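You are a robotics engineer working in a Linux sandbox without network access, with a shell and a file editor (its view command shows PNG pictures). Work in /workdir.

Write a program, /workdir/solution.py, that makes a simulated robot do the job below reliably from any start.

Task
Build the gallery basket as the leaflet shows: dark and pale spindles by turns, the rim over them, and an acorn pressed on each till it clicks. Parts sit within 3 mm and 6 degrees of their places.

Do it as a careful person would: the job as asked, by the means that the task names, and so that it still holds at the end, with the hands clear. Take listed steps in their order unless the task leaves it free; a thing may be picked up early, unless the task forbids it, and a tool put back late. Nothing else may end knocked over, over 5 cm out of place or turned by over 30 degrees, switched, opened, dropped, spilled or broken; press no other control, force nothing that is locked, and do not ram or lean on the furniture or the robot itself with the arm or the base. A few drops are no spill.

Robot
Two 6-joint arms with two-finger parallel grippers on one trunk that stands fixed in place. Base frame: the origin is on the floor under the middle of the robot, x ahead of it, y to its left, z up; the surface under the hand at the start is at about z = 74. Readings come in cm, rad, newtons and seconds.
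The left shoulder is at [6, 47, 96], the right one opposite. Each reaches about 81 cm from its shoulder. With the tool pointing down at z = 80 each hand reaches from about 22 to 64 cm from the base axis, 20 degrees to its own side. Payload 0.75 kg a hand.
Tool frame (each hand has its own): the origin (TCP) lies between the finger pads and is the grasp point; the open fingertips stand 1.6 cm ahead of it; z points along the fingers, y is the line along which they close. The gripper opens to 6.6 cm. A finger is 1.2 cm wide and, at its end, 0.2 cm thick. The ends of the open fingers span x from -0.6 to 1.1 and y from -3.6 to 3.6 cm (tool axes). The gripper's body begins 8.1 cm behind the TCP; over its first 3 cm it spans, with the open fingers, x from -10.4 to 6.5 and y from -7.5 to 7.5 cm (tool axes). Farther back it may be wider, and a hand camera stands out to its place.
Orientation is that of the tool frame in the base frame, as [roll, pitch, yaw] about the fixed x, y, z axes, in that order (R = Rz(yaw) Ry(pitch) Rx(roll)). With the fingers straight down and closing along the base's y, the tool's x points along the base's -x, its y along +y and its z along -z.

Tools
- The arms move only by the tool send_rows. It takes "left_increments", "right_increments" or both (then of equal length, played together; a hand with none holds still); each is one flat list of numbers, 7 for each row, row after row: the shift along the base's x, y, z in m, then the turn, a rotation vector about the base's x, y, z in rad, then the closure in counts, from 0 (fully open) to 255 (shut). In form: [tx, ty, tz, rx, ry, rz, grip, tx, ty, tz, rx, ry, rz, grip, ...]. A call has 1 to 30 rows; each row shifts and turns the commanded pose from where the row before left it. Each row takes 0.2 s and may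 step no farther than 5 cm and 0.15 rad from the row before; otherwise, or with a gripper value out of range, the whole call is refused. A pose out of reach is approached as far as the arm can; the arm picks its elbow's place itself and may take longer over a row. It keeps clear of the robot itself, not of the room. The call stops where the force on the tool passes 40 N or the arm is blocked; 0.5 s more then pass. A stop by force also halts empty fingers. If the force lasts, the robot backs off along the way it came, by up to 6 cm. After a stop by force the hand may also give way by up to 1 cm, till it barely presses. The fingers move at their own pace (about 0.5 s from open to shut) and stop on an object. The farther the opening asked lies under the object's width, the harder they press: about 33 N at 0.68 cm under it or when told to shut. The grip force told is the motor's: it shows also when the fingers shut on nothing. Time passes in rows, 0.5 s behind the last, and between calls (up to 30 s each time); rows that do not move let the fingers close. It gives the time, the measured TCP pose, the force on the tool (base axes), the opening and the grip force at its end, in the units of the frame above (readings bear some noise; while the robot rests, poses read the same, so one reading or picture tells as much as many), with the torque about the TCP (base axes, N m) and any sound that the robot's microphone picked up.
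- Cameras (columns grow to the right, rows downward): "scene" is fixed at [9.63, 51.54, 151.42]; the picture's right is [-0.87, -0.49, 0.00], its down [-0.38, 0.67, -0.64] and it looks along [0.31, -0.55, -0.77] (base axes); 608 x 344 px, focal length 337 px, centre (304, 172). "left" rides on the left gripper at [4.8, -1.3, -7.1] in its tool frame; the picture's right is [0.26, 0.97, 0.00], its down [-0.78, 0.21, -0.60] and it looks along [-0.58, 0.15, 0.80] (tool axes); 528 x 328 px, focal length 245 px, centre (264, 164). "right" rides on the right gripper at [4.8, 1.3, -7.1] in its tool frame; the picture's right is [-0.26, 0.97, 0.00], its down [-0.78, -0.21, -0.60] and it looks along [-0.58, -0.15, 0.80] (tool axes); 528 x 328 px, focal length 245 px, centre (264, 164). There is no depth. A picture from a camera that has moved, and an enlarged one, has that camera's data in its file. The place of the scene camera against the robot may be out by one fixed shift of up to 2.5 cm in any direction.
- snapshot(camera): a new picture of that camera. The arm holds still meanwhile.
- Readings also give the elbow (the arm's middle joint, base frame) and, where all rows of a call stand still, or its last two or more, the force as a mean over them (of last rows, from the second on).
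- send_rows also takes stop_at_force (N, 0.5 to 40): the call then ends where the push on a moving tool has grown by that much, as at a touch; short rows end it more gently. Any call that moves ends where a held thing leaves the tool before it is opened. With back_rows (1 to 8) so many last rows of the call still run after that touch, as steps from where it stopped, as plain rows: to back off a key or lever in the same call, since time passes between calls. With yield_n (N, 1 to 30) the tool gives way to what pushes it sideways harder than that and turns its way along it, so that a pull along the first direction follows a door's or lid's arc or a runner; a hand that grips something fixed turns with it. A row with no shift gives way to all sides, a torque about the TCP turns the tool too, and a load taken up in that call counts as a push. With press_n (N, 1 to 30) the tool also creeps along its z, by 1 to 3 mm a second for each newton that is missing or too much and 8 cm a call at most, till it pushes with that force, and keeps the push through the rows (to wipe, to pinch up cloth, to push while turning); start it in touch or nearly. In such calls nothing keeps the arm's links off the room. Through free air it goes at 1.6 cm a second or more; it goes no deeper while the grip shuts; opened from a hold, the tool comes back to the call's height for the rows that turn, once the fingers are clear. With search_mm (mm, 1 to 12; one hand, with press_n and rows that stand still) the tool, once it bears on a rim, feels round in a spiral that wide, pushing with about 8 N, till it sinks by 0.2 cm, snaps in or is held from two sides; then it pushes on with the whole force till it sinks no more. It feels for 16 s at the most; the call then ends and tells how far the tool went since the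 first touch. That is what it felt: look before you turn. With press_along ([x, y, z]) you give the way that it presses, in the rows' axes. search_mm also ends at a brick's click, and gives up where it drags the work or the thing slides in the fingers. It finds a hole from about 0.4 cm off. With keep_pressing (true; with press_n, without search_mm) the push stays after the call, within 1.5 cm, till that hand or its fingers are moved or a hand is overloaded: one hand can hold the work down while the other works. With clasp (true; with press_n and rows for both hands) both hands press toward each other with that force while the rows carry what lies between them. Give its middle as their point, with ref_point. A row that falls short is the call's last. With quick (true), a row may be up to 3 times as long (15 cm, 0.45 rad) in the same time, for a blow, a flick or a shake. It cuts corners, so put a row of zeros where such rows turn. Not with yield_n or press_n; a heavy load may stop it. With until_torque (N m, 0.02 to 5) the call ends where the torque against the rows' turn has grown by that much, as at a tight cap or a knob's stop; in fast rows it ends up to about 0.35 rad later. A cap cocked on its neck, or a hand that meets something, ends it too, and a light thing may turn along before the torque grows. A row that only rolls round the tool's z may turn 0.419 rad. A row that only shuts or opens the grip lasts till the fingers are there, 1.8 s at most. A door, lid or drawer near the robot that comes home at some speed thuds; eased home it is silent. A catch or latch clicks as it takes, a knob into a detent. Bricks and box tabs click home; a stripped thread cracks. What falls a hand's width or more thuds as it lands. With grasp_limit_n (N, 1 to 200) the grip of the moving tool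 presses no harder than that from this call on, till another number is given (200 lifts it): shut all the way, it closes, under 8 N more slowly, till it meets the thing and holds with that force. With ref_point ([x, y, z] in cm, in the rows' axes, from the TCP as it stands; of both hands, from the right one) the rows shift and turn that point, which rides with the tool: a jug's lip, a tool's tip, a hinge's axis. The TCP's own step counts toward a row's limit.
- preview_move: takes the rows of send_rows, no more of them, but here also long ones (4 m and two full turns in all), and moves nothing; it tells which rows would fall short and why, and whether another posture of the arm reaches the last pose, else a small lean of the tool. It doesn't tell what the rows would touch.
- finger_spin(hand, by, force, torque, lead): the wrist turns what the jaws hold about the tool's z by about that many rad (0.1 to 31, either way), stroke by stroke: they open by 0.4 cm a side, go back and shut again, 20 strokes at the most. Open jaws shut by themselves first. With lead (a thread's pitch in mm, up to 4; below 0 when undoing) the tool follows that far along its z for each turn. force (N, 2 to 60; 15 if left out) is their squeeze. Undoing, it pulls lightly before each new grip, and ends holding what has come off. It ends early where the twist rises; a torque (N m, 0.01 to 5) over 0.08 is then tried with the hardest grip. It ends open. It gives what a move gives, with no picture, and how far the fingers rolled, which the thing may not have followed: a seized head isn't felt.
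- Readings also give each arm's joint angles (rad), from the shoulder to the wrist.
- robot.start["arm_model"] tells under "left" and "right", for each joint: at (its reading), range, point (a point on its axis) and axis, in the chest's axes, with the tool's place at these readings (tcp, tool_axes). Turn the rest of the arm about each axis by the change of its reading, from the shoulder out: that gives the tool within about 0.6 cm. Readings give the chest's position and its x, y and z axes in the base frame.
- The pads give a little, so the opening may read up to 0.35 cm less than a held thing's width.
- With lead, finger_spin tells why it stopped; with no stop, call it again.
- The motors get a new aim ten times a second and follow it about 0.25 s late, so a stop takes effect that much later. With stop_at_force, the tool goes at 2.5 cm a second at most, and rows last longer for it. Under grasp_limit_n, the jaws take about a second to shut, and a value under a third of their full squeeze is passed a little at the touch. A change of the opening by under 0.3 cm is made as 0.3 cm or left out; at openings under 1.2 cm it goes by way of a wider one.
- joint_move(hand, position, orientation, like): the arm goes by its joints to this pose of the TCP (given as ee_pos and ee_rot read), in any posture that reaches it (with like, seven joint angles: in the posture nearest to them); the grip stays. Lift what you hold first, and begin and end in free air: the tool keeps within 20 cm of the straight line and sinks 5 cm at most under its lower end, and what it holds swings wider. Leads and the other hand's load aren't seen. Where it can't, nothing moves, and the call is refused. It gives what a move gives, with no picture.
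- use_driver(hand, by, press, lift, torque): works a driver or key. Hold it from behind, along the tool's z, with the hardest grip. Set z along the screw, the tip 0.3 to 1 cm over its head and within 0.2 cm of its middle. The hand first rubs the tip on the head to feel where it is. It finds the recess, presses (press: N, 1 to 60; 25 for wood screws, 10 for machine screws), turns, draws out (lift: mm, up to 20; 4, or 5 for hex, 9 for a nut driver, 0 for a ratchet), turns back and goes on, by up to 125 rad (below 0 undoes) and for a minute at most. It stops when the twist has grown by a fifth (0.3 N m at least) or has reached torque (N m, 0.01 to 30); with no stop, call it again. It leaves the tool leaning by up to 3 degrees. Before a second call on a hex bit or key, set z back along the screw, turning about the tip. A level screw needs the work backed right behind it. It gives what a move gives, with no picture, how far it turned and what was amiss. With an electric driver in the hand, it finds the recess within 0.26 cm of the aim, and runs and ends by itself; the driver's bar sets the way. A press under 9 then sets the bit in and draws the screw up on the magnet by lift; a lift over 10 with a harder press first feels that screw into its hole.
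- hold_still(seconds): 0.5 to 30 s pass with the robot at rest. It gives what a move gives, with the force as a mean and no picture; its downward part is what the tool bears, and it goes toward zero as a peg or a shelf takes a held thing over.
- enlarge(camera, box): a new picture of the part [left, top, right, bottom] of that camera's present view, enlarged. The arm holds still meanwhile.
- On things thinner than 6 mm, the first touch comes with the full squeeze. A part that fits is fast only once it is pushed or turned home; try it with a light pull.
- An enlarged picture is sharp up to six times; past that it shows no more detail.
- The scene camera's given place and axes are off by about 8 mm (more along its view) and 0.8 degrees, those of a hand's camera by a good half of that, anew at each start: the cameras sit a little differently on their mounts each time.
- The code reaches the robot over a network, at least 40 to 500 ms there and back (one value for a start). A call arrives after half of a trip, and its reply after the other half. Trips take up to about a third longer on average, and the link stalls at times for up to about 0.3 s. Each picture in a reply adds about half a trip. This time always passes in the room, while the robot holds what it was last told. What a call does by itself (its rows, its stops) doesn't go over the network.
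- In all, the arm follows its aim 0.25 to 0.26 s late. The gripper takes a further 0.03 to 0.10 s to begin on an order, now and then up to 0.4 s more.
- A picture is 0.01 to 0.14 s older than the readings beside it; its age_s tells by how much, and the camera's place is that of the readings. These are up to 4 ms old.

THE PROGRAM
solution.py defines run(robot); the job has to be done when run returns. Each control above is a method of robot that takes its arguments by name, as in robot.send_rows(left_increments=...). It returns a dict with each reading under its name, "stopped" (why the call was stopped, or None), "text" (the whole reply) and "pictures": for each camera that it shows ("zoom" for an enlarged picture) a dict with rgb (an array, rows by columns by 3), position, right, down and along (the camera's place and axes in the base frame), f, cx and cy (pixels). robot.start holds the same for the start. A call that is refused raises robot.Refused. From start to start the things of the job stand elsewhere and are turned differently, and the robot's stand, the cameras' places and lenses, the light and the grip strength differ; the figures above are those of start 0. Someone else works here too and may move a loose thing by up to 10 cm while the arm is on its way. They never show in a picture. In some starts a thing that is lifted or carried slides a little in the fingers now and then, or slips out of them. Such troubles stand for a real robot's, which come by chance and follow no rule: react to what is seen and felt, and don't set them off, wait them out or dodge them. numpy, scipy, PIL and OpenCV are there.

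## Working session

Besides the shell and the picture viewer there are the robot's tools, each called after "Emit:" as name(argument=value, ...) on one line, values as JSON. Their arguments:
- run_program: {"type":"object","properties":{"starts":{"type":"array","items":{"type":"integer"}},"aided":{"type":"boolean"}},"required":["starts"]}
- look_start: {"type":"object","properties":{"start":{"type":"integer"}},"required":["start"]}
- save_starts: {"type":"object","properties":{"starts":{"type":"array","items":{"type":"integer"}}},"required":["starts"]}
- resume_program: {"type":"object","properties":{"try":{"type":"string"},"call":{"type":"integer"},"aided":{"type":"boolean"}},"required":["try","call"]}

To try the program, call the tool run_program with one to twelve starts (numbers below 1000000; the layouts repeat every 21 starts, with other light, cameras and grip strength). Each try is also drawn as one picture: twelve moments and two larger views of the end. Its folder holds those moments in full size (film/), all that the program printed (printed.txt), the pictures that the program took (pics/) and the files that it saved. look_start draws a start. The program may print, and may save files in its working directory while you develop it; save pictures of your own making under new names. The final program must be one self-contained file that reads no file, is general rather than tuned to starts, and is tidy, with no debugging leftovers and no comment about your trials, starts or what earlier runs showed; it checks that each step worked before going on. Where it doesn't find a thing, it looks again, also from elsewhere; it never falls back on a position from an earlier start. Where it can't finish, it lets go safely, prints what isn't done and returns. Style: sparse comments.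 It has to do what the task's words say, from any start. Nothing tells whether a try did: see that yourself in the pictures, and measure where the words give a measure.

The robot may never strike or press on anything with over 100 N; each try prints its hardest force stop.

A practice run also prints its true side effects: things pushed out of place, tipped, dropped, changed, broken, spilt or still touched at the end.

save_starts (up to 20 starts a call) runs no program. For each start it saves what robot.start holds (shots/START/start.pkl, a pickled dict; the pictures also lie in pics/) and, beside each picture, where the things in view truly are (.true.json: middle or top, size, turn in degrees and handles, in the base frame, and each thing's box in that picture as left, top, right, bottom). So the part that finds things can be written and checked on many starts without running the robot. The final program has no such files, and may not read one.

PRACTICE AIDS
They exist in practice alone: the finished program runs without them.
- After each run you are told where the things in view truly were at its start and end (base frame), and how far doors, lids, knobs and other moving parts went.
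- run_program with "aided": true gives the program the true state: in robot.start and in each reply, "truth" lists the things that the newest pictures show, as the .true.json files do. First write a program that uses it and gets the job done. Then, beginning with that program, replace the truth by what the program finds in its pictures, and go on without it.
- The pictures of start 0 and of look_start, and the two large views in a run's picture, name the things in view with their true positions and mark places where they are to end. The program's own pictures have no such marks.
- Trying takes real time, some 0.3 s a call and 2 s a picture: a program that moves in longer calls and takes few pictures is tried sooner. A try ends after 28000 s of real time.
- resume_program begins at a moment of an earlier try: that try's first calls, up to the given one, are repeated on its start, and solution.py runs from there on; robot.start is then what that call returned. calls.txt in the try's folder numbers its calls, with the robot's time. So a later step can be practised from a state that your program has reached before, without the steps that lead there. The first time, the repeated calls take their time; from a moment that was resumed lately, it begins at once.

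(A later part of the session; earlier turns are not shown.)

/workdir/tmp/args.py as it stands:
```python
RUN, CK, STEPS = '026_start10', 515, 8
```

Emit:
run_program(starts=[42,43,44,45,46,47,48,49,50,51,52,53])

```text
start 42: the program ran to its end; ended at 785 s after 526 calls; force stops 0; side effects: basket acorn is still touched; picture: runs/029_start42/film.png
truly, at the start (base frame, cm): basket dish middle [45.2, -5.1, 74.9], turned -89.0 degrees; walnut spindle middle [59.2, -23.4, 79.6], turned 91.0 degrees; maple spindle middle [54.5, 33.0, 79.6], turned 85.0 degrees; walnut spindle middle [59.3, -28.4, 79.6], turned 91.0 degrees; maple spindle middle [54.1, 28.0, 79.6], turned 85.0 degrees; walnut spindle middle [59.4, -33.4, 79.6], turned 91.0 degrees; maple spindle middle [53.6, 23.1, 79.6], turned 85.0 degrees; walnut spindle middle [59.5, -38.4, 79.6], turned 91.0 degrees; maple spindle middle [53.2, 18.1, 79.6], turned 85.0 degrees; basket rim middle [37.6, 24.1, 74.6], turned 108.0 degrees; acorn finial middle [48.9, -34.6, 74.9], turned 158.0 degrees; acorn finial middle [41.2, -25.6, 74.9], turned -33.0 degrees; acorn finial middle [38.7, -33.4, 74.9], turned -76.0 degrees; acorn finial middle [29.6, -2.3, 74.9], turned 57.0 degrees; acorn finial middle [41.9, -38.7, 74.9], turned -132.0 degrees; acorn finial middle [51.5, -29.6, 74.9], turned 178.0 degrees
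truly, at the end (base frame, cm): basket dish middle [36.5, -0.9, 74.9], turned -88.0 degrees; walnut spindle middle [30.8, 4.4, 79.4], turned 123.0 degrees; maple spindle middle [36.8, -8.7, 79.4], turned 47.0 degrees; walnut spindle middle [42.3, -6.2, 79.4], turned 127.0 degrees; maple spindle middle [44.3, -0.6, 79.4], turned 59.0 degrees; walnut spindle middle [31.2, -6.6, 79.5], turned 135.0 degrees; maple spindle middle [36.2, 6.9, 79.4], turned 64.0 degrees; walnut spindle middle [41.8, 4.8, 79.5], turned 128.0 degrees; maple spindle middle [28.7, -1.2, 79.4], turned 43.0 degrees; basket rim middle [36.6, -0.9, 82.6], turned 92.0 degrees; acorn finial middle [41.2, -25.6, 74.9], turned -33.0 degrees; acorn finial middle [38.7, -33.4, 74.9], turned -76.0 degrees; acorn finial middle [38.1, 24.3, 75.2], turned -49.0 degrees; acorn finial middle [41.9, -38.7, 74.9], turned -132.0 degrees; acorn finial middle [51.5, -29.6, 74.9], turned 178.0 degrees; acorn finial middle [37.5, -26.4, 87.6], turned 25.0 degrees
Setback: the part cannot be put in its place as it is held
Setback: the part cannot be put in its place as it is held
Setback: the part cannot be put in its place as it is held
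Setback: the right arm did not get through: out of reach
Setback: the right arm did not get through: out of reach
Setback: the right arm did not get through: out of reach
Setback: the right arm did not get through: out of reach
Setback: the right arm did not get through: out of reach
Setback: the right arm did not get through: out of reach
Setback: the right arm did not get through: out of reach
Setback: the right arm did not get through: out of reach
Setback: the right arm did not get through: out of reach
Setback: the right arm did not get through: out of reach
Setback: the right arm did not get through: out of reach
Setback: the right arm did not get through: out of reach
Setback: the right arm did not get through: out of reach
Setback: the right arm did not get through: out of reach
Setback: the right arm did not get through: out of reach
Setback: the right arm did not get through: out of reach
Setback: the right arm did not get through: out of reach
Setback: the right arm did not get through: out of reach
Setback: the right arm did not get through: out of reach
Setback: the right arm did not get through: out of reach
Setback: the right arm did not get through: out of reach
Setback: the right arm did not get through: out of reach
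Setback: the right arm did not get through: out of reach
Setback: the right arm did not get through: out of reach
Setback: the right arm did not get through: out of reach
Setback: the right arm did not get through: out of reach
Not done: 8 acorn part(s) not in place
seated [4, 4, 1, 0]

start 43: the program ran to its end; ended at 1559 s after 1112 calls; force stops 2, the hardest at 43 N; side effects: none; picture: runs/029_start43/film.png
truly, at the start (base frame, cm): basket dish middle [45.0, 18.4, 74.9], turned -179.0 degrees; walnut spindle middle [52.8, 1.1, 79.6], turned 98.0 degrees; maple spindle middle [61.3, 39.6, 79.6], turned 88.0 degrees; walnut spindle middle [53.5, -3.9, 79.6], turned 98.0 degrees; maple spindle middle [61.2, 34.6, 79.6], turned 88.0 degrees; walnut spindle middle [54.2, -8.8, 79.6], turned 98.0 degrees; maple spindle middle [61.1, 29.6, 79.6], turned 88.0 degrees; walnut spindle middle [55.0, -13.8, 79.6], turned 98.0 degrees; maple spindle middle [60.9, 24.6, 79.6], turned 88.0 degrees; basket rim middle [40.9, 45.0, 74.6], turned 179.0 degrees; acorn finial middle [61.3, -7.9, 74.9], turned 63.0 degrees; acorn finial middle [38.5, -10.7, 74.9], turned 124.0 degrees; acorn finial middle [67.2, -21.9, 74.9], turned 145.0 degrees; acorn finial middle [37.5, 4.9, 74.9], turned 61.0 degrees; acorn finial middle [31.4, -23.5, 74.9], turned 58.0 degrees; acorn finial middle [45.2, -12.7, 74.9], turned -127.0 degrees
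truly, at the end (base frame, cm): basket dish middle [37.6, -0.6, 74.9], turned 164.0 degrees; walnut spindle middle [44.4, 3.3, 79.4], turned 93.0 degrees; maple spindle middle [35.5, -8.1, 79.4], turned 37.0 degrees; walnut spindle middle [33.8, 6.2, 79.4], turned 115.0 degrees; maple spindle middle [30.1, 1.5, 79.4], turned 41.0 degrees; walnut spindle middle [30.8, -4.4, 79.4], turned 129.0 degrees; maple spindle middle [39.7, 7.0, 79.4], turned 62.0 degrees; basket rim middle [37.6, -0.6, 82.6], turned 119.0 degrees; acorn finial middle [39.7, 7.0, 84.4], turned 9.0 degrees; acorn finial middle [30.8, -4.4, 84.4], turned 124.0 degrees; acorn finial middle [41.4, -7.4, 84.4], turned -45.0 degrees; acorn finial middle [30.1, 1.5, 84.4], turned -156.0 degrees; acorn finial middle [35.5, -8.1, 84.4], turned -26.0 degrees; acorn finial middle [44.4, 3.3, 84.4], turned 1.0 degrees; acorn finial middle [45.1, -2.7, 84.4], turned 86.0 degrees; acorn finial middle [33.8, 6.2, 84.4], turned 4.0 degrees
Setback: the right arm did not get through: out of reach
Setback: the part cannot be put in its place as it is held
Setback: the part cannot be put in its place as it is held
Setback: the part cannot be put in its place as it is held
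Setback: the right arm did not get through: stopped in row 3 (right hand): the force on the tool passed its limit at 42 N (the readings are from after the stop); the commanded pose is now the measured one
Setback: the right arm did not get through: stopped in row 4 (right hand): the force on the tool passed its limit at 43 N (the readings are from after the stop); the commanded pose is now the measured one
Setback: an acorn did not click
seated [4, 4, 1, 8]

start 44: the program ran to its end; ended at 1524 s after 1169 calls; force stops 0; side effects: none; picture: runs/029_start44/film.png
truly, at the start (base frame, cm): basket dish middle [49.6, -3.7, 74.9], turned -91.0 degrees; walnut spindle middle [56.1, -19.0, 79.6], turned 94.0 degrees; maple spindle middle [60.6, 29.7, 79.6], turned 71.0 degrees; walnut spindle middle [56.5, -24.0, 79.6], turned 94.0 degrees; maple spindle middle [59.0, 25.0, 79.6], turned 71.0 degrees; walnut spindle middle [56.9, -28.9, 79.6], turned 94.0 degrees; maple spindle middle [57.3, 20.3, 79.6], turned 71.0 degrees; walnut spindle middle [57.3, -33.9, 79.6], turned 94.0 degrees; maple spindle middle [55.7, 15.6, 79.6], turned 71.0 degrees; basket rim middle [36.8, 20.2, 74.6], turned -178.0 degrees; acorn finial middle [62.6, -3.3, 74.9], turned -76.0 degrees; acorn finial middle [29.6, -13.3, 74.9], turned 46.0 degrees; acorn finial middle [48.5, -29.8, 74.9], turned -84.0 degrees; acorn finial middle [31.4, -2.0, 74.9], turned -139.0 degrees; acorn finial middle [62.9, -8.2, 74.9], turned 124.0 degrees; acorn finial middle [42.4, -16.1, 74.9], turned 51.0 degrees
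truly, at the end (base frame, cm): basket dish middle [37.6, -1.3, 74.9], turned -87.0 degrees; walnut spindle middle [31.8, 3.9, 79.4], turned 133.0 degrees; maple spindle middle [38.0, -9.1, 79.4], turned 34.0 degrees; walnut spindle middle [43.4, -6.5, 79.4], turned 116.0 degrees; maple spindle middle [45.4, -0.9, 79.4], turned 45.0 degrees; walnut spindle middle [32.4, -7.1, 79.5], turned 128.0 degrees; maple spindle middle [37.2, 6.5, 79.4], turned 46.0 degrees; walnut spindle middle [42.8, 4.5, 79.5], turned 126.0 degrees; maple spindle middle [29.8, -1.7, 79.4], turned 37.0 degrees; basket rim middle [37.6, -1.3, 82.6], turned -177.0 degrees; acorn finial middle [45.4, -0.9, 84.4], turned -62.0 degrees; acorn finial middle [38.0, -9.1, 84.4], turned 25.0 degrees; acorn finial middle [37.2, 6.5, 84.4], turned 45.0 degrees; acorn finial middle [42.7, 4.4, 84.4], turned -21.0 degrees; acorn finial middle [29.8, -1.7, 84.4], turned 52.0 degrees; acorn finial middle [43.4, -6.5, 84.4], turned 163.0 degrees
Setback: the acorn part is not where it was
Setback: the part cannot be put in its place as it is held
Setback: the part cannot be put in its place as it is held
Setback: the part cannot be put in its place as it is held
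Setback: the part cannot be put in its place as it is held
Setback: the part cannot be put in its place as it is held
Setback: the part cannot be put in its place as it is held
Setback: the part cannot be put in its place as it is held
Setback: the part cannot be put in its place as it is held
Setback: the part cannot be put in its place as it is held
Setback: the part cannot be put in its place as it is held
Setback: the part cannot be put in its place as it is held
Setback: the part cannot be put in its place as it is held
seated [4, 4, 1, 8]

start 45: the program ran to its end; ended at 1539 s after 935 calls; force stops 6, the hardest at 42 N; side effects: none; picture: runs/029_start45/film.png
truly, at the start (base frame, cm): basket dish middle [42.8, 7.5, 74.9], turned -8.0 degrees; walnut spindle middle [53.8, -14.7, 79.6], turned 93.0 degrees; maple spindle middle [53.5, 38.2, 79.6], turned 118.0 degrees; walnut spindle middle [54.0, -19.7, 79.6], turned 93.0 degrees; maple spindle middle [55.9, 33.8, 79.6], turned 118.0 degrees; walnut spindle middle [54.3, -24.7, 79.6], turned 93.0 degrees; maple spindle middle [58.3, 29.4, 79.6], turned 118.0 degrees; walnut spindle middle [54.6, -29.7, 79.6], turned 93.0 degrees; maple spindle middle [60.7, 25.0, 79.6], turned 118.0 degrees; basket rim middle [36.5, 35.4, 74.6], turned -71.0 degrees; acorn finial middle [35.7, -10.3, 74.9], turned -147.0 degrees; acorn finial middle [59.5, 11.5, 74.9], turned 114.0 degrees; acorn finial middle [57.7, -1.5, 74.9], turned -147.0 degrees; acorn finial middle [44.1, -17.8, 74.9], turned 175.0 degrees; acorn finial middle [36.4, -19.7, 74.9], turned -175.0 degrees; acorn finial middle [37.5, -36.8, 74.9], turned -167.0 degrees
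truly, at the end (base frame, cm): basket dish middle [37.6, -0.5, 74.9], turned -13.0 degrees; walnut spindle middle [33.5, 6.1, 79.4], turned 108.0 degrees; maple spindle middle [35.8, -8.1, 79.4], turned 77.0 degrees; walnut spindle middle [41.7, -7.1, 79.4], turned 119.0 degrees; maple spindle middle [45.2, -2.3, 79.4], turned 94.0 degrees; walnut spindle middle [30.9, -4.6, 79.5], turned 156.0 degrees; maple spindle middle [30.0, 1.3, 79.4], turned 73.0 degrees; walnut spindle middle [44.2, 3.6, 79.5], turned 119.0 degrees; maple spindle middle [39.4, 7.1, 79.4], turned 94.0 degrees; basket rim middle [37.5, -0.5, 82.6], turned -103.0 degrees; acorn finial middle [45.2, -27.0, 74.8], turned 155.0 degrees; acorn finial middle [46.4, -45.8, 75.2], turned -71.0 degrees; acorn finial middle [36.4, -24.9, 74.9], turned 68.0 degrees; acorn finial middle [36.6, -20.0, 74.9], turned -178.0 degrees; acorn finial middle [35.6, -34.0, 75.2], turned -48.0 degrees; acorn finial middle [44.0, -33.9, 75.2], turned -40.0 degrees
Setback: the part in the fingers is not to be seen
Setback: the part cannot be put in its place as it is held
Setback: the part cannot be put in its place as it is held
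Setback: the part cannot be put in its place as it is held
Setback: the right arm did not get through: stopped in row 3 (right hand): the force on the tool passed its limit at 42 N (the readings are from after the stop); the commanded pose is now the measured one
Setback: the right arm did not get through: stopped in row 3 (right hand): the force on the tool passed its limit at 41 N (the readings are from after the stop); the commanded pose is now the measured one
Setback: the part cannot be put in its place as it is held
Setback: the part cannot be put in its place as it is held
Setback: the part cannot be put in its place as it is held
Setback: the part cannot be put in its place as it is held
Setback: the part cannot be put in its place as it is held
Setback: the part cannot be put in its place as it is held
Setback: the part cannot be put in its place as it is held
Setback: the right arm did not get through: stopped in row 3 (right hand): the force on the tool passed its limit at 40 N (the readings are from after the stop); the commanded pose is now the measured one
Setback: the right arm did not get through: stopped in row 4 (right hand): the force on the tool passed its limit at 40 N (the readings are from after the stop); the commanded pose is now the measured one
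Setback: the right arm did not get through: stopped in row 5 (right hand): the force on the tool passed its limit at 40 N (the readings are from after the stop); the commanded pose is now the measured one
Setback: the right arm did not get through: stopped in row 5 (right hand): the force on the tool passed its limit at 40 N (the readings are from after the stop); the commanded pose is now the measured one
Setback: an acorn did not click
Setback: an acorn did not click
Setback: the part cannot be put in its place as it is held
Setback: an acorn did not click
Not done: 7 acorn part(s) not in place
seated [4, 4, 1, 1]

start 46: the program ran to its end; ended at 1597 s after 1135 calls; force stops 0; side effects: none; picture: runs/029_start46/film.png
truly, at the start (base frame, cm): basket dish middle [49.0, 6.5, 74.9], turned -90.0 degrees; walnut spindle middle [60.7, -7.1, 79.6], turned 87.0 degrees; maple spindle middle [57.1, 35.9, 79.6], turned 114.0 degrees; walnut spindle middle [60.4, -12.1, 79.6], turned 87.0 degrees; maple spindle middle [59.1, 31.3, 79.6], turned 114.0 degrees; walnut spindle middle [60.2, -17.1, 79.6], turned 87.0 degrees; maple spindle middle [61.1, 26.7, 79.6], turned 114.0 degrees; walnut spindle middle [59.9, -22.1, 79.6], turned 87.0 degrees; maple spindle middle [63.1, 22.1, 79.6], turned 114.0 degrees; basket rim middle [41.3, 33.4, 74.6], turned 106.0 degrees; acorn finial middle [73.0, -24.0, 74.9], turned -78.0 degrees; acorn finial middle [64.2, 8.9, 74.9], turned 175.0 degrees; acorn finial middle [32.1, 14.6, 74.9], turned -136.0 degrees; acorn finial middle [45.2, 18.8, 74.9], turned 145.0 degrees; acorn finial middle [27.2, 14.5, 74.9], turned -171.0 degrees; acorn finial middle [35.5, -1.7, 74.9], turned -21.0 degrees
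truly, at the end (base frame, cm): basket dish middle [36.8, -0.5, 74.9], turned -87.0 degrees; walnut spindle middle [42.1, 5.3, 79.5], turned 99.0 degrees; maple spindle middle [36.5, 7.3, 79.4], turned 65.0 degrees; walnut spindle middle [31.0, 4.7, 79.4], turned 110.0 degrees; maple spindle middle [29.0, -0.8, 79.4], turned 59.0 degrees; walnut spindle middle [42.6, -5.8, 79.4], turned 100.0 degrees; walnut spindle middle [31.5, -6.3, 79.4], turned 126.0 degrees; basket rim middle [36.8, -0.5, 82.6], turned 93.0 degrees; acorn finial middle [45.7, -36.3, 75.2], turned 63.0 degrees; acorn finial middle [41.0, 30.1, 74.9], turned -176.0 degrees; acorn finial middle [48.2, 19.8, 74.8], turned 110.0 degrees; acorn finial middle [31.0, 4.7, 84.4], turned -12.0 degrees; acorn finial middle [31.5, -6.3, 84.4], turned -28.0 degrees; acorn finial middle [39.8, -27.9, 75.2], turned 34.0 degrees; drive disc middle [43.0, -51.5, 74.4], turned -90.0 degrees; mill spring middle [40.0, -59.5, 74.9], turned -90.0 degrees
Setback: the part cannot be put in its place as it is held
Setback: the part cannot be put in its place as it is held
Setback: the part cannot be put in its place as it is held
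Setback: an acorn did not click
Setback: an acorn did not click
Setback: the part cannot be put in its place as it is held
Setback: an acorn did not click
Setback: an acorn did not click
Setback: the part cannot be put in its place as it is held
Setback: an acorn did not click
Setback: the part cannot be put in its place as it is held
Setback: the part cannot be put in its place as it is held
Setback: an acorn did not click
Setback: an acorn did not click
Setback: the part cannot be put in its place as it is held
Setback: an acorn did not click
Setback: an acorn did not click
Setback: an acorn did not click
Setback: the part cannot be put in its place as it is held
Setback: the left arm did not get through: out of reach
Setback: the part cannot be put in its place as it is held
Not done: 6 acorn part(s) not in place
seated [4, 4, 1, 2]

start 47: the program ran to its end; ended at 1790 s after 1036 calls; force stops 0; side effects: none; picture: runs/029_start47/film.png
truly, at the start (base frame, cm): basket dish middle [43.1, 17.3, 74.9], turned -89.0 degrees; walnut spindle middle [48.9, -4.8, 79.6], turned 88.0 degrees; maple spindle middle [49.8, 47.4, 79.6], turned 78.0 degrees; walnut spindle middle [48.8, -9.8, 79.6], turned 88.0 degrees; maple spindle middle [48.8, 42.5, 79.6], turned 78.0 degrees; walnut spindle middle [48.6, -14.8, 79.6], turned 88.0 degrees; maple spindle middle [47.7, 37.6, 79.6], turned 78.0 degrees; walnut spindle middle [48.4, -19.8, 79.6], turned 88.0 degrees; maple spindle middle [46.7, 32.7, 79.6], turned 78.0 degrees; basket rim middle [28.8, 38.9, 74.6], turned 170.0 degrees; acorn finial middle [54.5, 0.6, 74.9], turned 37.0 degrees; acorn finial middle [59.1, -5.7, 74.9], turned -33.0 degrees; acorn finial middle [37.8,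 -9.0, 74.9], turned -7.0 degrees; acorn finial middle [65.6, -18.0, 74.9], turned -59.0 degrees; acorn finial middle [49.8, 1.7, 74.9], turned 100.0 degrees; acorn finial middle [28.3, -1.0, 74.9], turned 16.0 degrees
truly, at the end (base frame, cm): basket dish middle [35.4, -1.4, 74.9], turned -99.0 degrees; walnut spindle middle [41.7, 3.2, 79.5], turned 105.0 degrees; maple spindle middle [43.0, -2.7, 79.4], turned 25.0 degrees; walnut spindle middle [30.8, 4.9, 79.4], turned 117.0 degrees; maple spindle middle [34.1, -9.1, 79.5], turned 17.0 degrees; walnut spindle middle [39.9, -7.7, 79.4], turned 96.0 degrees; maple spindle middle [36.6, 6.3, 79.4], turned 36.0 degrees; walnut spindle middle [29.0, -5.9, 79.4], turned 114.0 degrees; maple spindle middle [27.7, -0.1, 79.5], turned 37.0 degrees; basket rim middle [35.4, -1.4, 82.6], turned 171.0 degrees; acorn finial middle [43.0, -2.7, 84.4], turned 51.0 degrees; acorn finial middle [34.1, -9.1, 84.4], turned -12.0 degrees; acorn finial middle [39.9, -7.7, 84.4], turned 97.0 degrees; acorn finial middle [27.7, -0.1, 84.4], turned -19.0 degrees; acorn finial middle [30.8, 4.9, 84.4], turned 21.0 degrees; acorn finial middle [36.6, 6.3, 84.4], turned -82.0 degrees
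Setback: the acorn part is not where it was
Setback: the dark part is not where it was
Setback: the acorn part cannot be taken where it lies
seated [4, 4, 1, 8]

start 48: the program ran to its end; ended at 984 s after 722 calls; force stops 20, the hardest at 50 N; side effects: basket acorn is still touched; basket acorn is still touched; picture: runs/029_start48/film.png
truly, at the start (base frame, cm): basket dish middle [37.7, 12.3, 74.9], turned 177.0 degrees; walnut spindle middle [51.8, -5.7, 79.6], turned 90.0 degrees; maple spindle middle [54.0, 37.5, 79.6], turned 93.0 degrees; walnut spindle middle [51.8, -10.7, 79.6], turned 90.0 degrees; maple spindle middle [54.3, 32.5, 79.6], turned 93.0 degrees; walnut spindle middle [51.9, -15.7, 79.6], turned 90.0 degrees; maple spindle middle [54.5, 27.5, 79.6], turned 93.0 degrees; walnut spindle middle [51.9, -20.7, 79.6], turned 90.0 degrees; maple spindle middle [54.8, 22.5, 79.6], turned 93.0 degrees; basket rim middle [36.9, 35.0, 74.6], turned 75.0 degrees; acorn finial middle [56.5, 9.3, 74.9], turned -81.0 degrees; acorn finial middle [59.0, 0.2, 74.9], turned 10.0 degrees; acorn finial middle [35.6, -8.9, 74.9], turned 162.0 degrees; acorn finial middle [31.0, -19.9, 74.9], turned -75.0 degrees; acorn finial middle [27.8, -33.9, 74.9], turned 139.0 degrees; acorn finial middle [42.9, -8.5, 74.9], turned 52.0 degrees
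truly, at the end (base frame, cm): basket dish middle [35.4, -0.6, 74.9], turned 166.0 degrees; walnut spindle middle [42.1, 3.3, 79.4], turned 105.0 degrees; maple spindle middle [33.4, -8.2, 79.5], turned 42.0 degrees; walnut spindle middle [31.4, 6.0, 79.4], turned 111.0 degrees; maple spindle middle [42.9, -2.6, 79.4], turned 51.0 degrees; walnut spindle middle [39.3, -7.4, 79.4], turned 105.0 degrees; maple spindle middle [27.8, 1.3, 79.4], turned 44.0 degrees; walnut spindle middle [28.6, -4.6, 79.4], turned 111.0 degrees; maple spindle middle [37.3, 6.9, 79.5], turned 72.0 degrees; basket rim middle [35.4, -0.7, 82.6], turned 30.0 degrees; acorn finial middle [31.1, -21.5, 77.5], turned -22.0 degrees; acorn finial middle [33.0, -28.5, 74.9], turned -73.0 degrees; acorn finial middle [35.0, -29.9, 74.8], turned 33.0 degrees; acorn finial middle [44.4, -33.9, 74.9], turned 21.0 degrees; acorn finial middle [43.2, -19.3, 75.3], turned 129.0 degrees; acorn finial middle [33.4, -8.2, 84.4], turned -24.0 degrees
arm did not get through: stopped in row 1 (right hand): the force on the tool passed its limit at 41 N (the readings are from after the stop); the commanded pose is now the measured one
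Setback: the right arm did not get through: stopped in row 1 (right hand): the force on the tool passed its limit at 45 N (the readings are from after the stop); the commanded pose is now the measured one
Setback: the right arm did not get through: stopped in row 1 (right hand): the force on the tool passed its limit at 40 N (the readings are from after the stop); the commanded pose is now the measured one
Setback: the right arm did not get through: stopped in row 1 (right hand): the force on the tool passed its limit at 49 N (the readings are from after the stop); the commanded pose is now the measured one
Setback: the right arm did not get through: stopped in row 1 (right hand): the force on the tool passed its limit at 45 N (the readings are from after the stop); the commanded pose is now the measured one
Setback: the right arm did not get through: stopped in row 1 (right hand): the force on the tool passed its limit at 45 N (the readings are from after the stop); the commanded pose is now the measured one
Setback: the right arm did not get through: stopped in row 1 (right hand): the force on the tool passed its limit at 41 N (the readings are from after the stop); the commanded pose is now the measured one
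Setback: the right arm did not get through: stopped in row 1 (right hand): the force on the tool passed its limit at 50 N (the readings are from after the stop); the commanded pose is now the measured one
Setback: the right arm did not get through: stopped in row 1 (right hand): the force on the tool passed its limit at 45 N (the readings are from after the stop); the commanded pose is now the measured one
Setback: the right arm did not get through: stopped in row 1 (right hand): the force on the tool passed its limit at 41 N (the readings are from after the stop); the commanded pose is now the measured one
Setback: the right arm did not get through: stopped in row 1 (right hand): the force on the tool passed its limit at 44 N (the readings are from after the stop); the commanded pose is now the measured one
Setback: the right arm did not get through: stopped in row 1 (right hand): the force on the tool passed its limit at 43 N (the readings are from after the stop); the commanded pose is now the measured one
Not done: 7 acorn part(s) not in place
seated [4, 4, 1, 1]

start 49: the program ran to its end; ended at 1754 s after 1316 calls; force stops 0; side effects: none; picture: runs/029_start49/film.png
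truly, at the start (base frame, cm): basket dish middle [41.8, 7.4, 74.9], turned -96.0 degrees; walnut spindle middle [56.8, -1.1, 79.6], turned 90.0 degrees; maple spindle middle [55.0, 37.7, 79.6], turned 87.0 degrees; walnut spindle middle [56.7, -6.1, 79.6], turned 90.0 degrees; maple spindle middle [54.8, 32.7, 79.6], turned 87.0 degrees; walnut spindle middle [56.7, -11.1, 79.6], turned 90.0 degrees; maple spindle middle [54.5, 27.7, 79.6], turned 87.0 degrees; walnut spindle middle [56.6, -16.1, 79.6], turned 90.0 degrees; maple spindle middle [54.2, 22.7, 79.6], turned 87.0 degrees; basket rim middle [30.0, 34.8, 74.6], turned 58.0 degrees; acorn finial middle [41.4, -29.2, 74.9], turned -58.0 degrees; acorn finial middle [46.9, -13.6, 74.9], turned -163.0 degrees; acorn finial middle [49.9, -23.0, 74.9], turned 37.0 degrees; acorn finial middle [34.6, -7.2, 74.9], turned 82.0 degrees; acorn finial middle [26.9, -12.8, 74.9], turned -172.0 degrees; acorn finial middle [29.1, -5.9, 74.9], turned 37.0 degrees
truly, at the end (base frame, cm): basket dish middle [35.4, -1.5, 74.9], turned -112.0 degrees; walnut spindle middle [42.6, 1.5, 79.4], turned 122.0 degrees; maple spindle middle [42.6, -4.4, 79.4], turned 44.0 degrees; walnut spindle middle [32.4, 5.7, 79.4], turned 108.0 degrees; maple spindle middle [32.5, -8.7, 79.4], turned 41.0 degrees; walnut spindle middle [38.4, -8.6, 79.4], turned 95.0 degrees; maple spindle middle [28.2, 1.5, 79.4], turned 41.0 degrees; walnut spindle middle [28.2, -4.5, 79.4], turned 122.0 degrees; maple spindle middle [38.4, 5.8, 79.4], turned 50.0 degrees; basket rim middle [35.4, -1.4, 82.6], turned -22.0 degrees; acorn finial middle [32.5, -8.7, 84.4], turned -15.0 degrees; acorn finial middle [38.4, -8.6, 84.4], turned 101.0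 degrees; acorn finial middle [28.2, 1.5, 84.4], turned 157.0 degrees; acorn finial middle [32.4, 5.7, 84.4], turned 39.0 degrees; acorn finial middle [28.2, -4.5, 84.4], turned 21.0 degrees; acorn finial middle [34.4, 22.0, 75.2], turned -156.0 degrees
Setback: the rim part is not where it was
Setback: an acorn did not click
Setback: an acorn did not click
Setback: the part cannot be put in its place as it is held
Setback: an acorn did not click
Setback: an acorn did not click
Setback: the part cannot be put in its place as it is held
Setback: an acorn did not click
Setback: an acorn did not click
Setback: the part cannot be put in its place as it is held
Setback: the right arm did not get through: out of reach
Setback: the right arm did not get through: out of reach
Setback: an acorn did not click
Setback: an acorn did not click
Setback: the part cannot be put in its place as it is held
Setback: an acorn did not click
Setback: an acorn did not click
Setback: the part cannot be put in its place as it is held
Setback: an acorn did not click
Setback: an acorn did not click
Setback: the part cannot be put in its place as it is held
Not done: 3 acorn part(s) not in place
seated [4, 4, 1, 5]

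start 50: the program ran to its end; ended at 1666 s after 1118 calls; force stops 0; side effects: none; picture: runs/029_start50/film.png
truly, at the start (base frame, cm): basket dish middle [37.0, 12.1, 74.9], turned 2.0 degrees; walnut spindle middle [58.4, 1.0, 79.6], turned 91.0 degrees; maple spindle middle [56.9, 43.3, 79.6], turned 79.0 degrees; walnut spindle middle [58.4, -4.0, 79.6], turned 91.0 degrees; maple spindle middle [55.9, 38.4, 79.6], turned 79.0 degrees; walnut spindle middle [58.5, -9.0, 79.6], turned 91.0 degrees; maple spindle middle [55.0, 33.5, 79.6], turned 79.0 degrees; walnut spindle middle [58.6, -14.0, 79.6], turned 91.0 degrees; maple spindle middle [54.0, 28.6, 79.6], turned 79.0 degrees; basket rim middle [36.9, 39.2, 74.6], turned -82.0 degrees; acorn finial middle [50.5, 8.2, 74.9], turned 114.0 degrees; acorn finial middle [43.9, -17.9, 74.9], turned 90.0 degrees; acorn finial middle [37.1, -1.2, 74.9], turned 24.0 degrees; acorn finial middle [51.9, -15.2, 74.9], turned 146.0 degrees; acorn finial middle [41.3, -11.9, 74.9], turned -71.0 degrees; acorn finial middle [47.1, -9.7, 74.9], turned 74.0 degrees
truly, at the end (base frame, cm): basket dish middle [35.1, -3.5, 74.9], turned 2.0 degrees; walnut spindle middle [40.8, -8.8, 79.4], turned 74.0 degrees; maple spindle middle [35.4, -11.3, 79.4], turned 18.0 degrees; walnut spindle middle [40.5, 2.2, 79.5], turned 108.0 degrees; maple spindle middle [43.0, -3.2, 79.4], turned 27.0 degrees; walnut spindle middle [29.4, 1.9, 79.4], turned 125.0 degrees; maple spindle middle [34.9, 4.3, 79.4], turned 45.0 degrees; walnut spindle middle [29.8, -9.1, 79.5], turned -1.0 degrees; maple spindle middle [27.4, -3.7, 79.4], turned 32.0 degrees; basket rim middle [35.2, -3.4, 82.6],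 turned -88.0 degrees; acorn finial middle [29.4, 1.9, 84.4], turned 26.0 degrees; acorn finial middle [27.4, -3.7, 84.4], turned -46.0 degrees; acorn finial middle [43.0, -3.2, 84.4], turned 163.0 degrees; acorn finial middle [34.9, 4.3, 84.4], turned 98.0 degrees; acorn finial middle [35.4, -11.3, 84.4], turned 89.0 degrees; acorn finial middle [40.4, 2.2, 84.4], turned 33.0 degrees
Setback: the dark part does not go all the way down
Setback: the right arm did not get through: out of reach
seated [4, 4, 1, 8]

start 51: the program ran to its end; ended at 1529 s after 1170 calls; force stops 0; side effects: none; picture: runs/029_start51/film.png
truly, at the start (base frame, cm): basket dish middle [45.7, 13.8, 74.9], turned -172.0 degrees; walnut spindle middle [56.7, -5.1, 79.6], turned 83.0 degrees; maple spindle middle [57.4, 44.2, 79.6], turned 95.0 degrees; walnut spindle middle [56.2, -10.0, 79.6], turned 83.0 degrees; maple spindle middle [57.8, 39.2, 79.6], turned 95.0 degrees; walnut spindle middle [55.6, -15.0, 79.6], turned 83.0 degrees; maple spindle middle [58.3, 34.2, 79.6], turned 95.0 degrees; walnut spindle middle [55.0, -19.9, 79.6], turned 83.0 degrees; maple spindle middle [58.8, 29.3, 79.6], turned 95.0 degrees; basket rim middle [43.4, 38.9, 74.6], turned -96.0 degrees; acorn finial middle [63.3, -3.4, 74.9], turned -57.0 degrees; acorn finial middle [44.1, -17.9, 74.9], turned -89.0 degrees; acorn finial middle [68.8, -30.9, 74.9], turned 51.0 degrees; acorn finial middle [52.5, -28.7, 74.9], turned -94.0 degrees; acorn finial middle [37.7, -13.5, 74.9], turned 58.0 degrees; acorn finial middle [59.7, -25.4, 74.9], turned 83.0 degrees
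truly, at the end (base frame, cm): basket dish middle [43.7, -0.3, 74.9], turned -174.0 degrees; walnut spindle middle [48.6, 5.8, 79.4], turned 99.0 degrees; maple spindle middle [51.4, 0.5, 79.4], turned 52.0 degrees; walnut spindle middle [37.6, 4.7, 79.4], turned 109.0 degrees; maple spindle middle [44.4, -8.1, 79.4], turned 52.0 degrees; walnut spindle middle [49.7, -5.2, 79.4], turned 104.0 degrees; walnut spindle middle [38.7, -6.3, 79.4], turned 98.0 degrees; maple spindle middle [35.9, -1.0, 79.4], turned 53.0 degrees; basket rim middle [43.7, -0.3, 82.6], turned -174.0 degrees; acorn finial middle [63.3, -3.4, 74.9], turned -57.0 degrees; acorn finial middle [51.4, 0.5, 84.4], turned -138.0 degrees; acorn finial middle [42.0, 0.4, 75.8], turned -55.0 degrees; acorn finial middle [38.7, -6.3, 84.4], turned -28.0 degrees; acorn finial middle [49.7, -5.2, 84.4], turned -1.0 degrees; mill spring middle [45.0, -54.5, 74.9], turned -90.0 degrees; drive disc middle [49.2, -46.7, 74.4], turned -86.0 degrees
Setback: the part cannot be put in its place as it is held
Setback: the part cannot be put in its place as it is held
Setback: the part cannot be put in its place as it is held
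Setback: the acorn part cannot be taken where it lies
Setback: the part cannot be put in its place as it is held
Setback: the part cannot be put in its place as it is held
Setback: the part cannot be put in its place as it is held
Setback: the acorn part cannot be taken where it lies
Setback: the right arm did not get through: out of reach
Setback: an acorn did not click
Setback: an acorn did not click
Setback: the part cannot be put in its place as it is held
Setback: the acorn part cannot be taken where it lies
Setback: the right arm did not get through: out of reach
Setback: the acorn part did not stay in its place
Setback: the acorn part cannot be taken where it lies
Setback: an acorn did not click
Setback: the part in the fingers is not to be seen
Setback: the part in the fingers is not to be seen
Setback: the acorn part cannot be taken where it lies
Setback: the acorn part did not stay in its place
Not done: 3 acorn part(s) not in place
seated [4, 4, 1, 5]

start 52: the program ran to its end; ended at 1743 s after 1302 calls; force stops 1, the hardest at 42 N; side effects: none; picture: runs/029_start52/film.png
truly, at the start (base frame, cm): basket dish middle [53.6, 6.0, 74.9], turned -90.0 degrees; walnut spindle middle [50.8, -9.5, 79.6], turned 99.0 degrees; maple spindle middle [62.6, 39.2, 79.6], turned 85.0 degrees; walnut spindle middle [51.6, -14.5, 79.6], turned 99.0 degrees; maple spindle middle [62.2, 34.2, 79.6], turned 85.0 degrees; walnut spindle middle [52.4, -19.4, 79.6], turned 99.0 degrees; maple spindle middle [61.8, 29.3, 79.6], turned 85.0 degrees; walnut spindle middle [53.2, -24.3, 79.6], turned 99.0 degrees; maple spindle middle [61.4, 24.3, 79.6], turned 85.0 degrees; basket rim middle [43.9, 36.3, 74.6], turned 168.0 degrees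; acorn finial middle [66.6, 12.4, 74.9], turned 158.0 degrees; acorn finial middle [47.7, -32.9, 74.9], turned -33.0 degrees; acorn finial middle [67.0, -32.7, 74.9], turned 32.0 degrees; acorn finial middle [38.5, 10.4, 74.9], turned 156.0 degrees; acorn finial middle [40.6, -11.6, 74.9], turned 145.0 degrees; acorn finial middle [44.5, -18.8, 74.9], turned 133.0 degrees
truly, at the end (base frame, cm): basket dish middle [41.0, -0.2, 74.9], turned -97.0 degrees; walnut spindle middle [45.8, -6.4, 79.4], turned 100.0 degrees; maple spindle middle [48.7, -1.3, 79.4], turned 58.0 degrees; walnut spindle middle [34.8, -5.0, 79.4], turned 110.0 degrees; maple spindle middle [40.0, -8.0, 79.4], turned 50.0 degrees; maple spindle middle [42.0, 7.5, 79.4], turned 53.0 degrees; walnut spindle middle [47.2, 4.5, 79.4], turned 127.0 degrees; maple spindle middle [33.2, 0.7, 79.4], turned 54.0 degrees; basket rim middle [41.0, -0.3, 82.6], turned 173.0 degrees; acorn finial middle [42.0, 7.4, 84.4], turned -4.0 degrees; acorn finial middle [45.8, -6.4, 84.5], turned -6.0 degrees; acorn finial middle [34.8, -5.0, 84.4], turned -38.0 degrees; acorn finial middle [36.2, 5.9, 84.5], turned -120.0 degrees; acorn finial middle [40.0, -8.0, 84.5], turned 123.0 degrees; acorn finial middle [33.2, 0.7, 84.5], turned 125.0 degrees; acorn finial middle [48.7, -1.3, 84.4], turned -63.0 degrees
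Setback: the acorn part is not where it was
Setback: the acorn part is not where it was
Setback: the part cannot be put in its place as it is held
Setback: the part cannot be put in its place as it is held
Setback: the part cannot be put in its place as it is held
Setback: the left arm did not get through: out of reach
Setback: the part cannot be put in its place as it is held
Setback: the part cannot be put in its place as it is held
Setback: the part cannot be put in its place as it is held
Setback: the part cannot be put in its place as it is held
Setback: the part cannot be put in its place as it is held
Setback: the part cannot be put in its place as it is held
Setback: an acorn did not click
Setback: an acorn did not click
Setback: the right arm did not get through: stopped in row 2 (right hand): the force on the tool passed its limit at 42 N (the readings are from after the stop); the commanded pose is now the measured one
Setback: the part cannot be put in its place as it is held
Setback: the part cannot be put in its place as it is held
Setback: the part cannot be put in its place as it is held
Setback: the part cannot be put in its place as it is held
seated [4, 4, 1, 8]

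start 53: the program ran to its end; ended at 1432 s after 1027 calls; force stops 0; side effects: none; picture: runs/029_start53/film.png
truly, at the start (base frame, cm): basket dish middle [44.4, 12.1, 74.9], turned -92.0 degrees; walnut spindle middle [46.6, -2.5, 79.6], turned 111.0 degrees; maple spindle middle [51.2, 43.1, 79.6], turned 87.0 degrees; walnut spindle middle [48.4, -7.2, 79.6], turned 111.0 degrees; maple spindle middle [50.9, 38.1, 79.6], turned 87.0 degrees; walnut spindle middle [50.1, -11.8, 79.6], turned 111.0 degrees; maple spindle middle [50.7, 33.1, 79.6], turned 87.0 degrees; walnut spindle middle [51.9, -16.5, 79.6], turned 111.0 degrees; maple spindle middle [50.4, 28.1, 79.6], turned 87.0 degrees; basket rim middle [33.3, 42.2, 74.6], turned -92.0 degrees; acorn finial middle [63.0, -9.2, 74.9], turned 95.0 degrees; acorn finial middle [39.8, 27.3, 74.9], turned -68.0 degrees; acorn finial middle [40.2, -18.1, 74.9], turned -79.0 degrees; acorn finial middle [46.7, -27.7, 74.9], turned -165.0 degrees; acorn finial middle [28.7, 8.6, 74.9], turned -154.0 degrees; acorn finial middle [35.6, -11.1, 74.9], turned -96.0 degrees
truly, at the end (base frame, cm): basket dish middle [31.4, 4.8, 74.9], turned -86.0 degrees; walnut spindle middle [25.5, 9.9, 79.4], turned 156.0 degrees; maple spindle middle [30.9, 12.6, 79.5], turned 25.0 degrees; walnut spindle middle [37.3, -0.3, 79.4], turned 116.0 degrees; walnut spindle middle [36.5, 10.7, 79.5], turned 139.0 degrees; basket rim middle [31.4, 4.8, 82.6], turned -176.0 degrees; acorn finial middle [39.2, 5.4, 84.4], turned 28.0 degrees; acorn finial middle [25.5, 9.9, 84.4], turned -112.0 degrees; acorn finial middle [23.6, 4.3, 84.4], turned 115.0 degrees; acorn finial middle [36.5, 10.7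, 84.4], turned 17.0 degrees; acorn finial middle [30.9, 12.6, 84.4], turned -95.0 degrees; acorn finial middle [32.0, -3.0, 84.4], turned 101.0 degrees; acorn finial middle [37.3, -0.3, 84.4], turned -35.0 degrees; drive disc middle [38.0, -46.5, 74.4], turned -90.0 degrees; mill spring middle [35.0, -54.5, 74.9], turned -90.0 degrees; mill head middle [49.0, -49.5, 76.0], turned -90.0 degrees
seated [4, 4, 1, 8]
```

```bash
cd /workdir; ls; wc -l src/*; cat build.sh res.sh; cat tmp/top.txt | head -20; ls runs | tail -15
```

```text
build.sh
exp
log.txt
pics
res.sh
runs
shots
solution.py
src
start0
tile.py
tmp
  163 src/10_geometry.py
  358 src/20_vision.py
  289 src/30_arm.py
  124 src/35_room.py
  282 src/40_hands.py
  393 src/50_job.py
 1609 total
#!/bin/sh
cd /workdir; cat src/*.py exp/dev.py "$@" > solution.py; python3 -c "import ast;ast.parse(open('solution.py').read())"; python3 -m pyflakes solution.py 2>/dev/null | head
#!/bin/sh
cd /workdir; echo "RUN, CK, STEPS = '$1', $2, $3" > tmp/args.py; ./build.sh tmp/args.py $4
top - 10:21:35 up 11:14,  0 users,  load average: 0.88, 0.74, 0.39
Tasks: 129 total, 2 running, 127 sleep, 0 d-sleep, 0 stopped, 0 zombie
%Cpu(s):  8.9 us,  6.7 sy,  0.0 ni, 73.3 id,  0.0 wa,  0.0 hi,  0.0 si, 11.1 st 
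MiB Mem :   3984.7 total,   2356.8 free,   1265.3 used,    599.2 buff/cache     
MiB Swap:      0.0 total,      0.0 free,      0.0 used.   2719.4 avail Mem 

  PID USER      PR  NI    VIRT    RES    SHR S  %CPU  %MEM     TIME+ COMMAND
 4974 root      20   0       0      0      0 I   4.9   0.0   0:10.57 kdamond.0
 5385 agent     20   0   19492  15828   8752 S   4.9   0.4   0:02.90 python3.13
 5403 agent     20   0   19144  15528   8780 S   4.9   0.4   0:02.63 python3.13
 5459 agent     20   0   19404  15732   8744 S   4.9   0.4   0:02.55 python3.13
    1 root      10 -10   81392  26064   9956 S   0.0   0.6   4:00.12 process_a+
    2 root      20   0       0      0      0 S   0.0   0.0   0:00.00 kthreadd
    3 root      20   0       0      0      0 S   0.0   0.0   0:00.00 pool_work+
    4 root       0 -20       0      0      0 I   0.0   0.0   0:00.00 kworker/R+
    5 root       0 -20       0      0      0 I   0.0   0.0   0:00.00 kworker/R+
    6 root       0 -20       0      0      0 I   0.0   0.0   0:00.00 kworker/R+
    7 root       0 -20       0      0      0 I   0.0   0.0   0:00.00 kworker/R+
    8 root       0 -20       0      0      0 I   0.0   0.0   0:00.00 kworker/R+
   10 root       0 -20       0      0      0 I   0.0   0.0   0:00.00 kworker/0+
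026_start7
027_start10
028_start10
029_start42
029_start43
029_start44
029_start45
029_start46
029_start47
029_start48
029_start49
029_start50
029_start51
029_start52
029_start53
```

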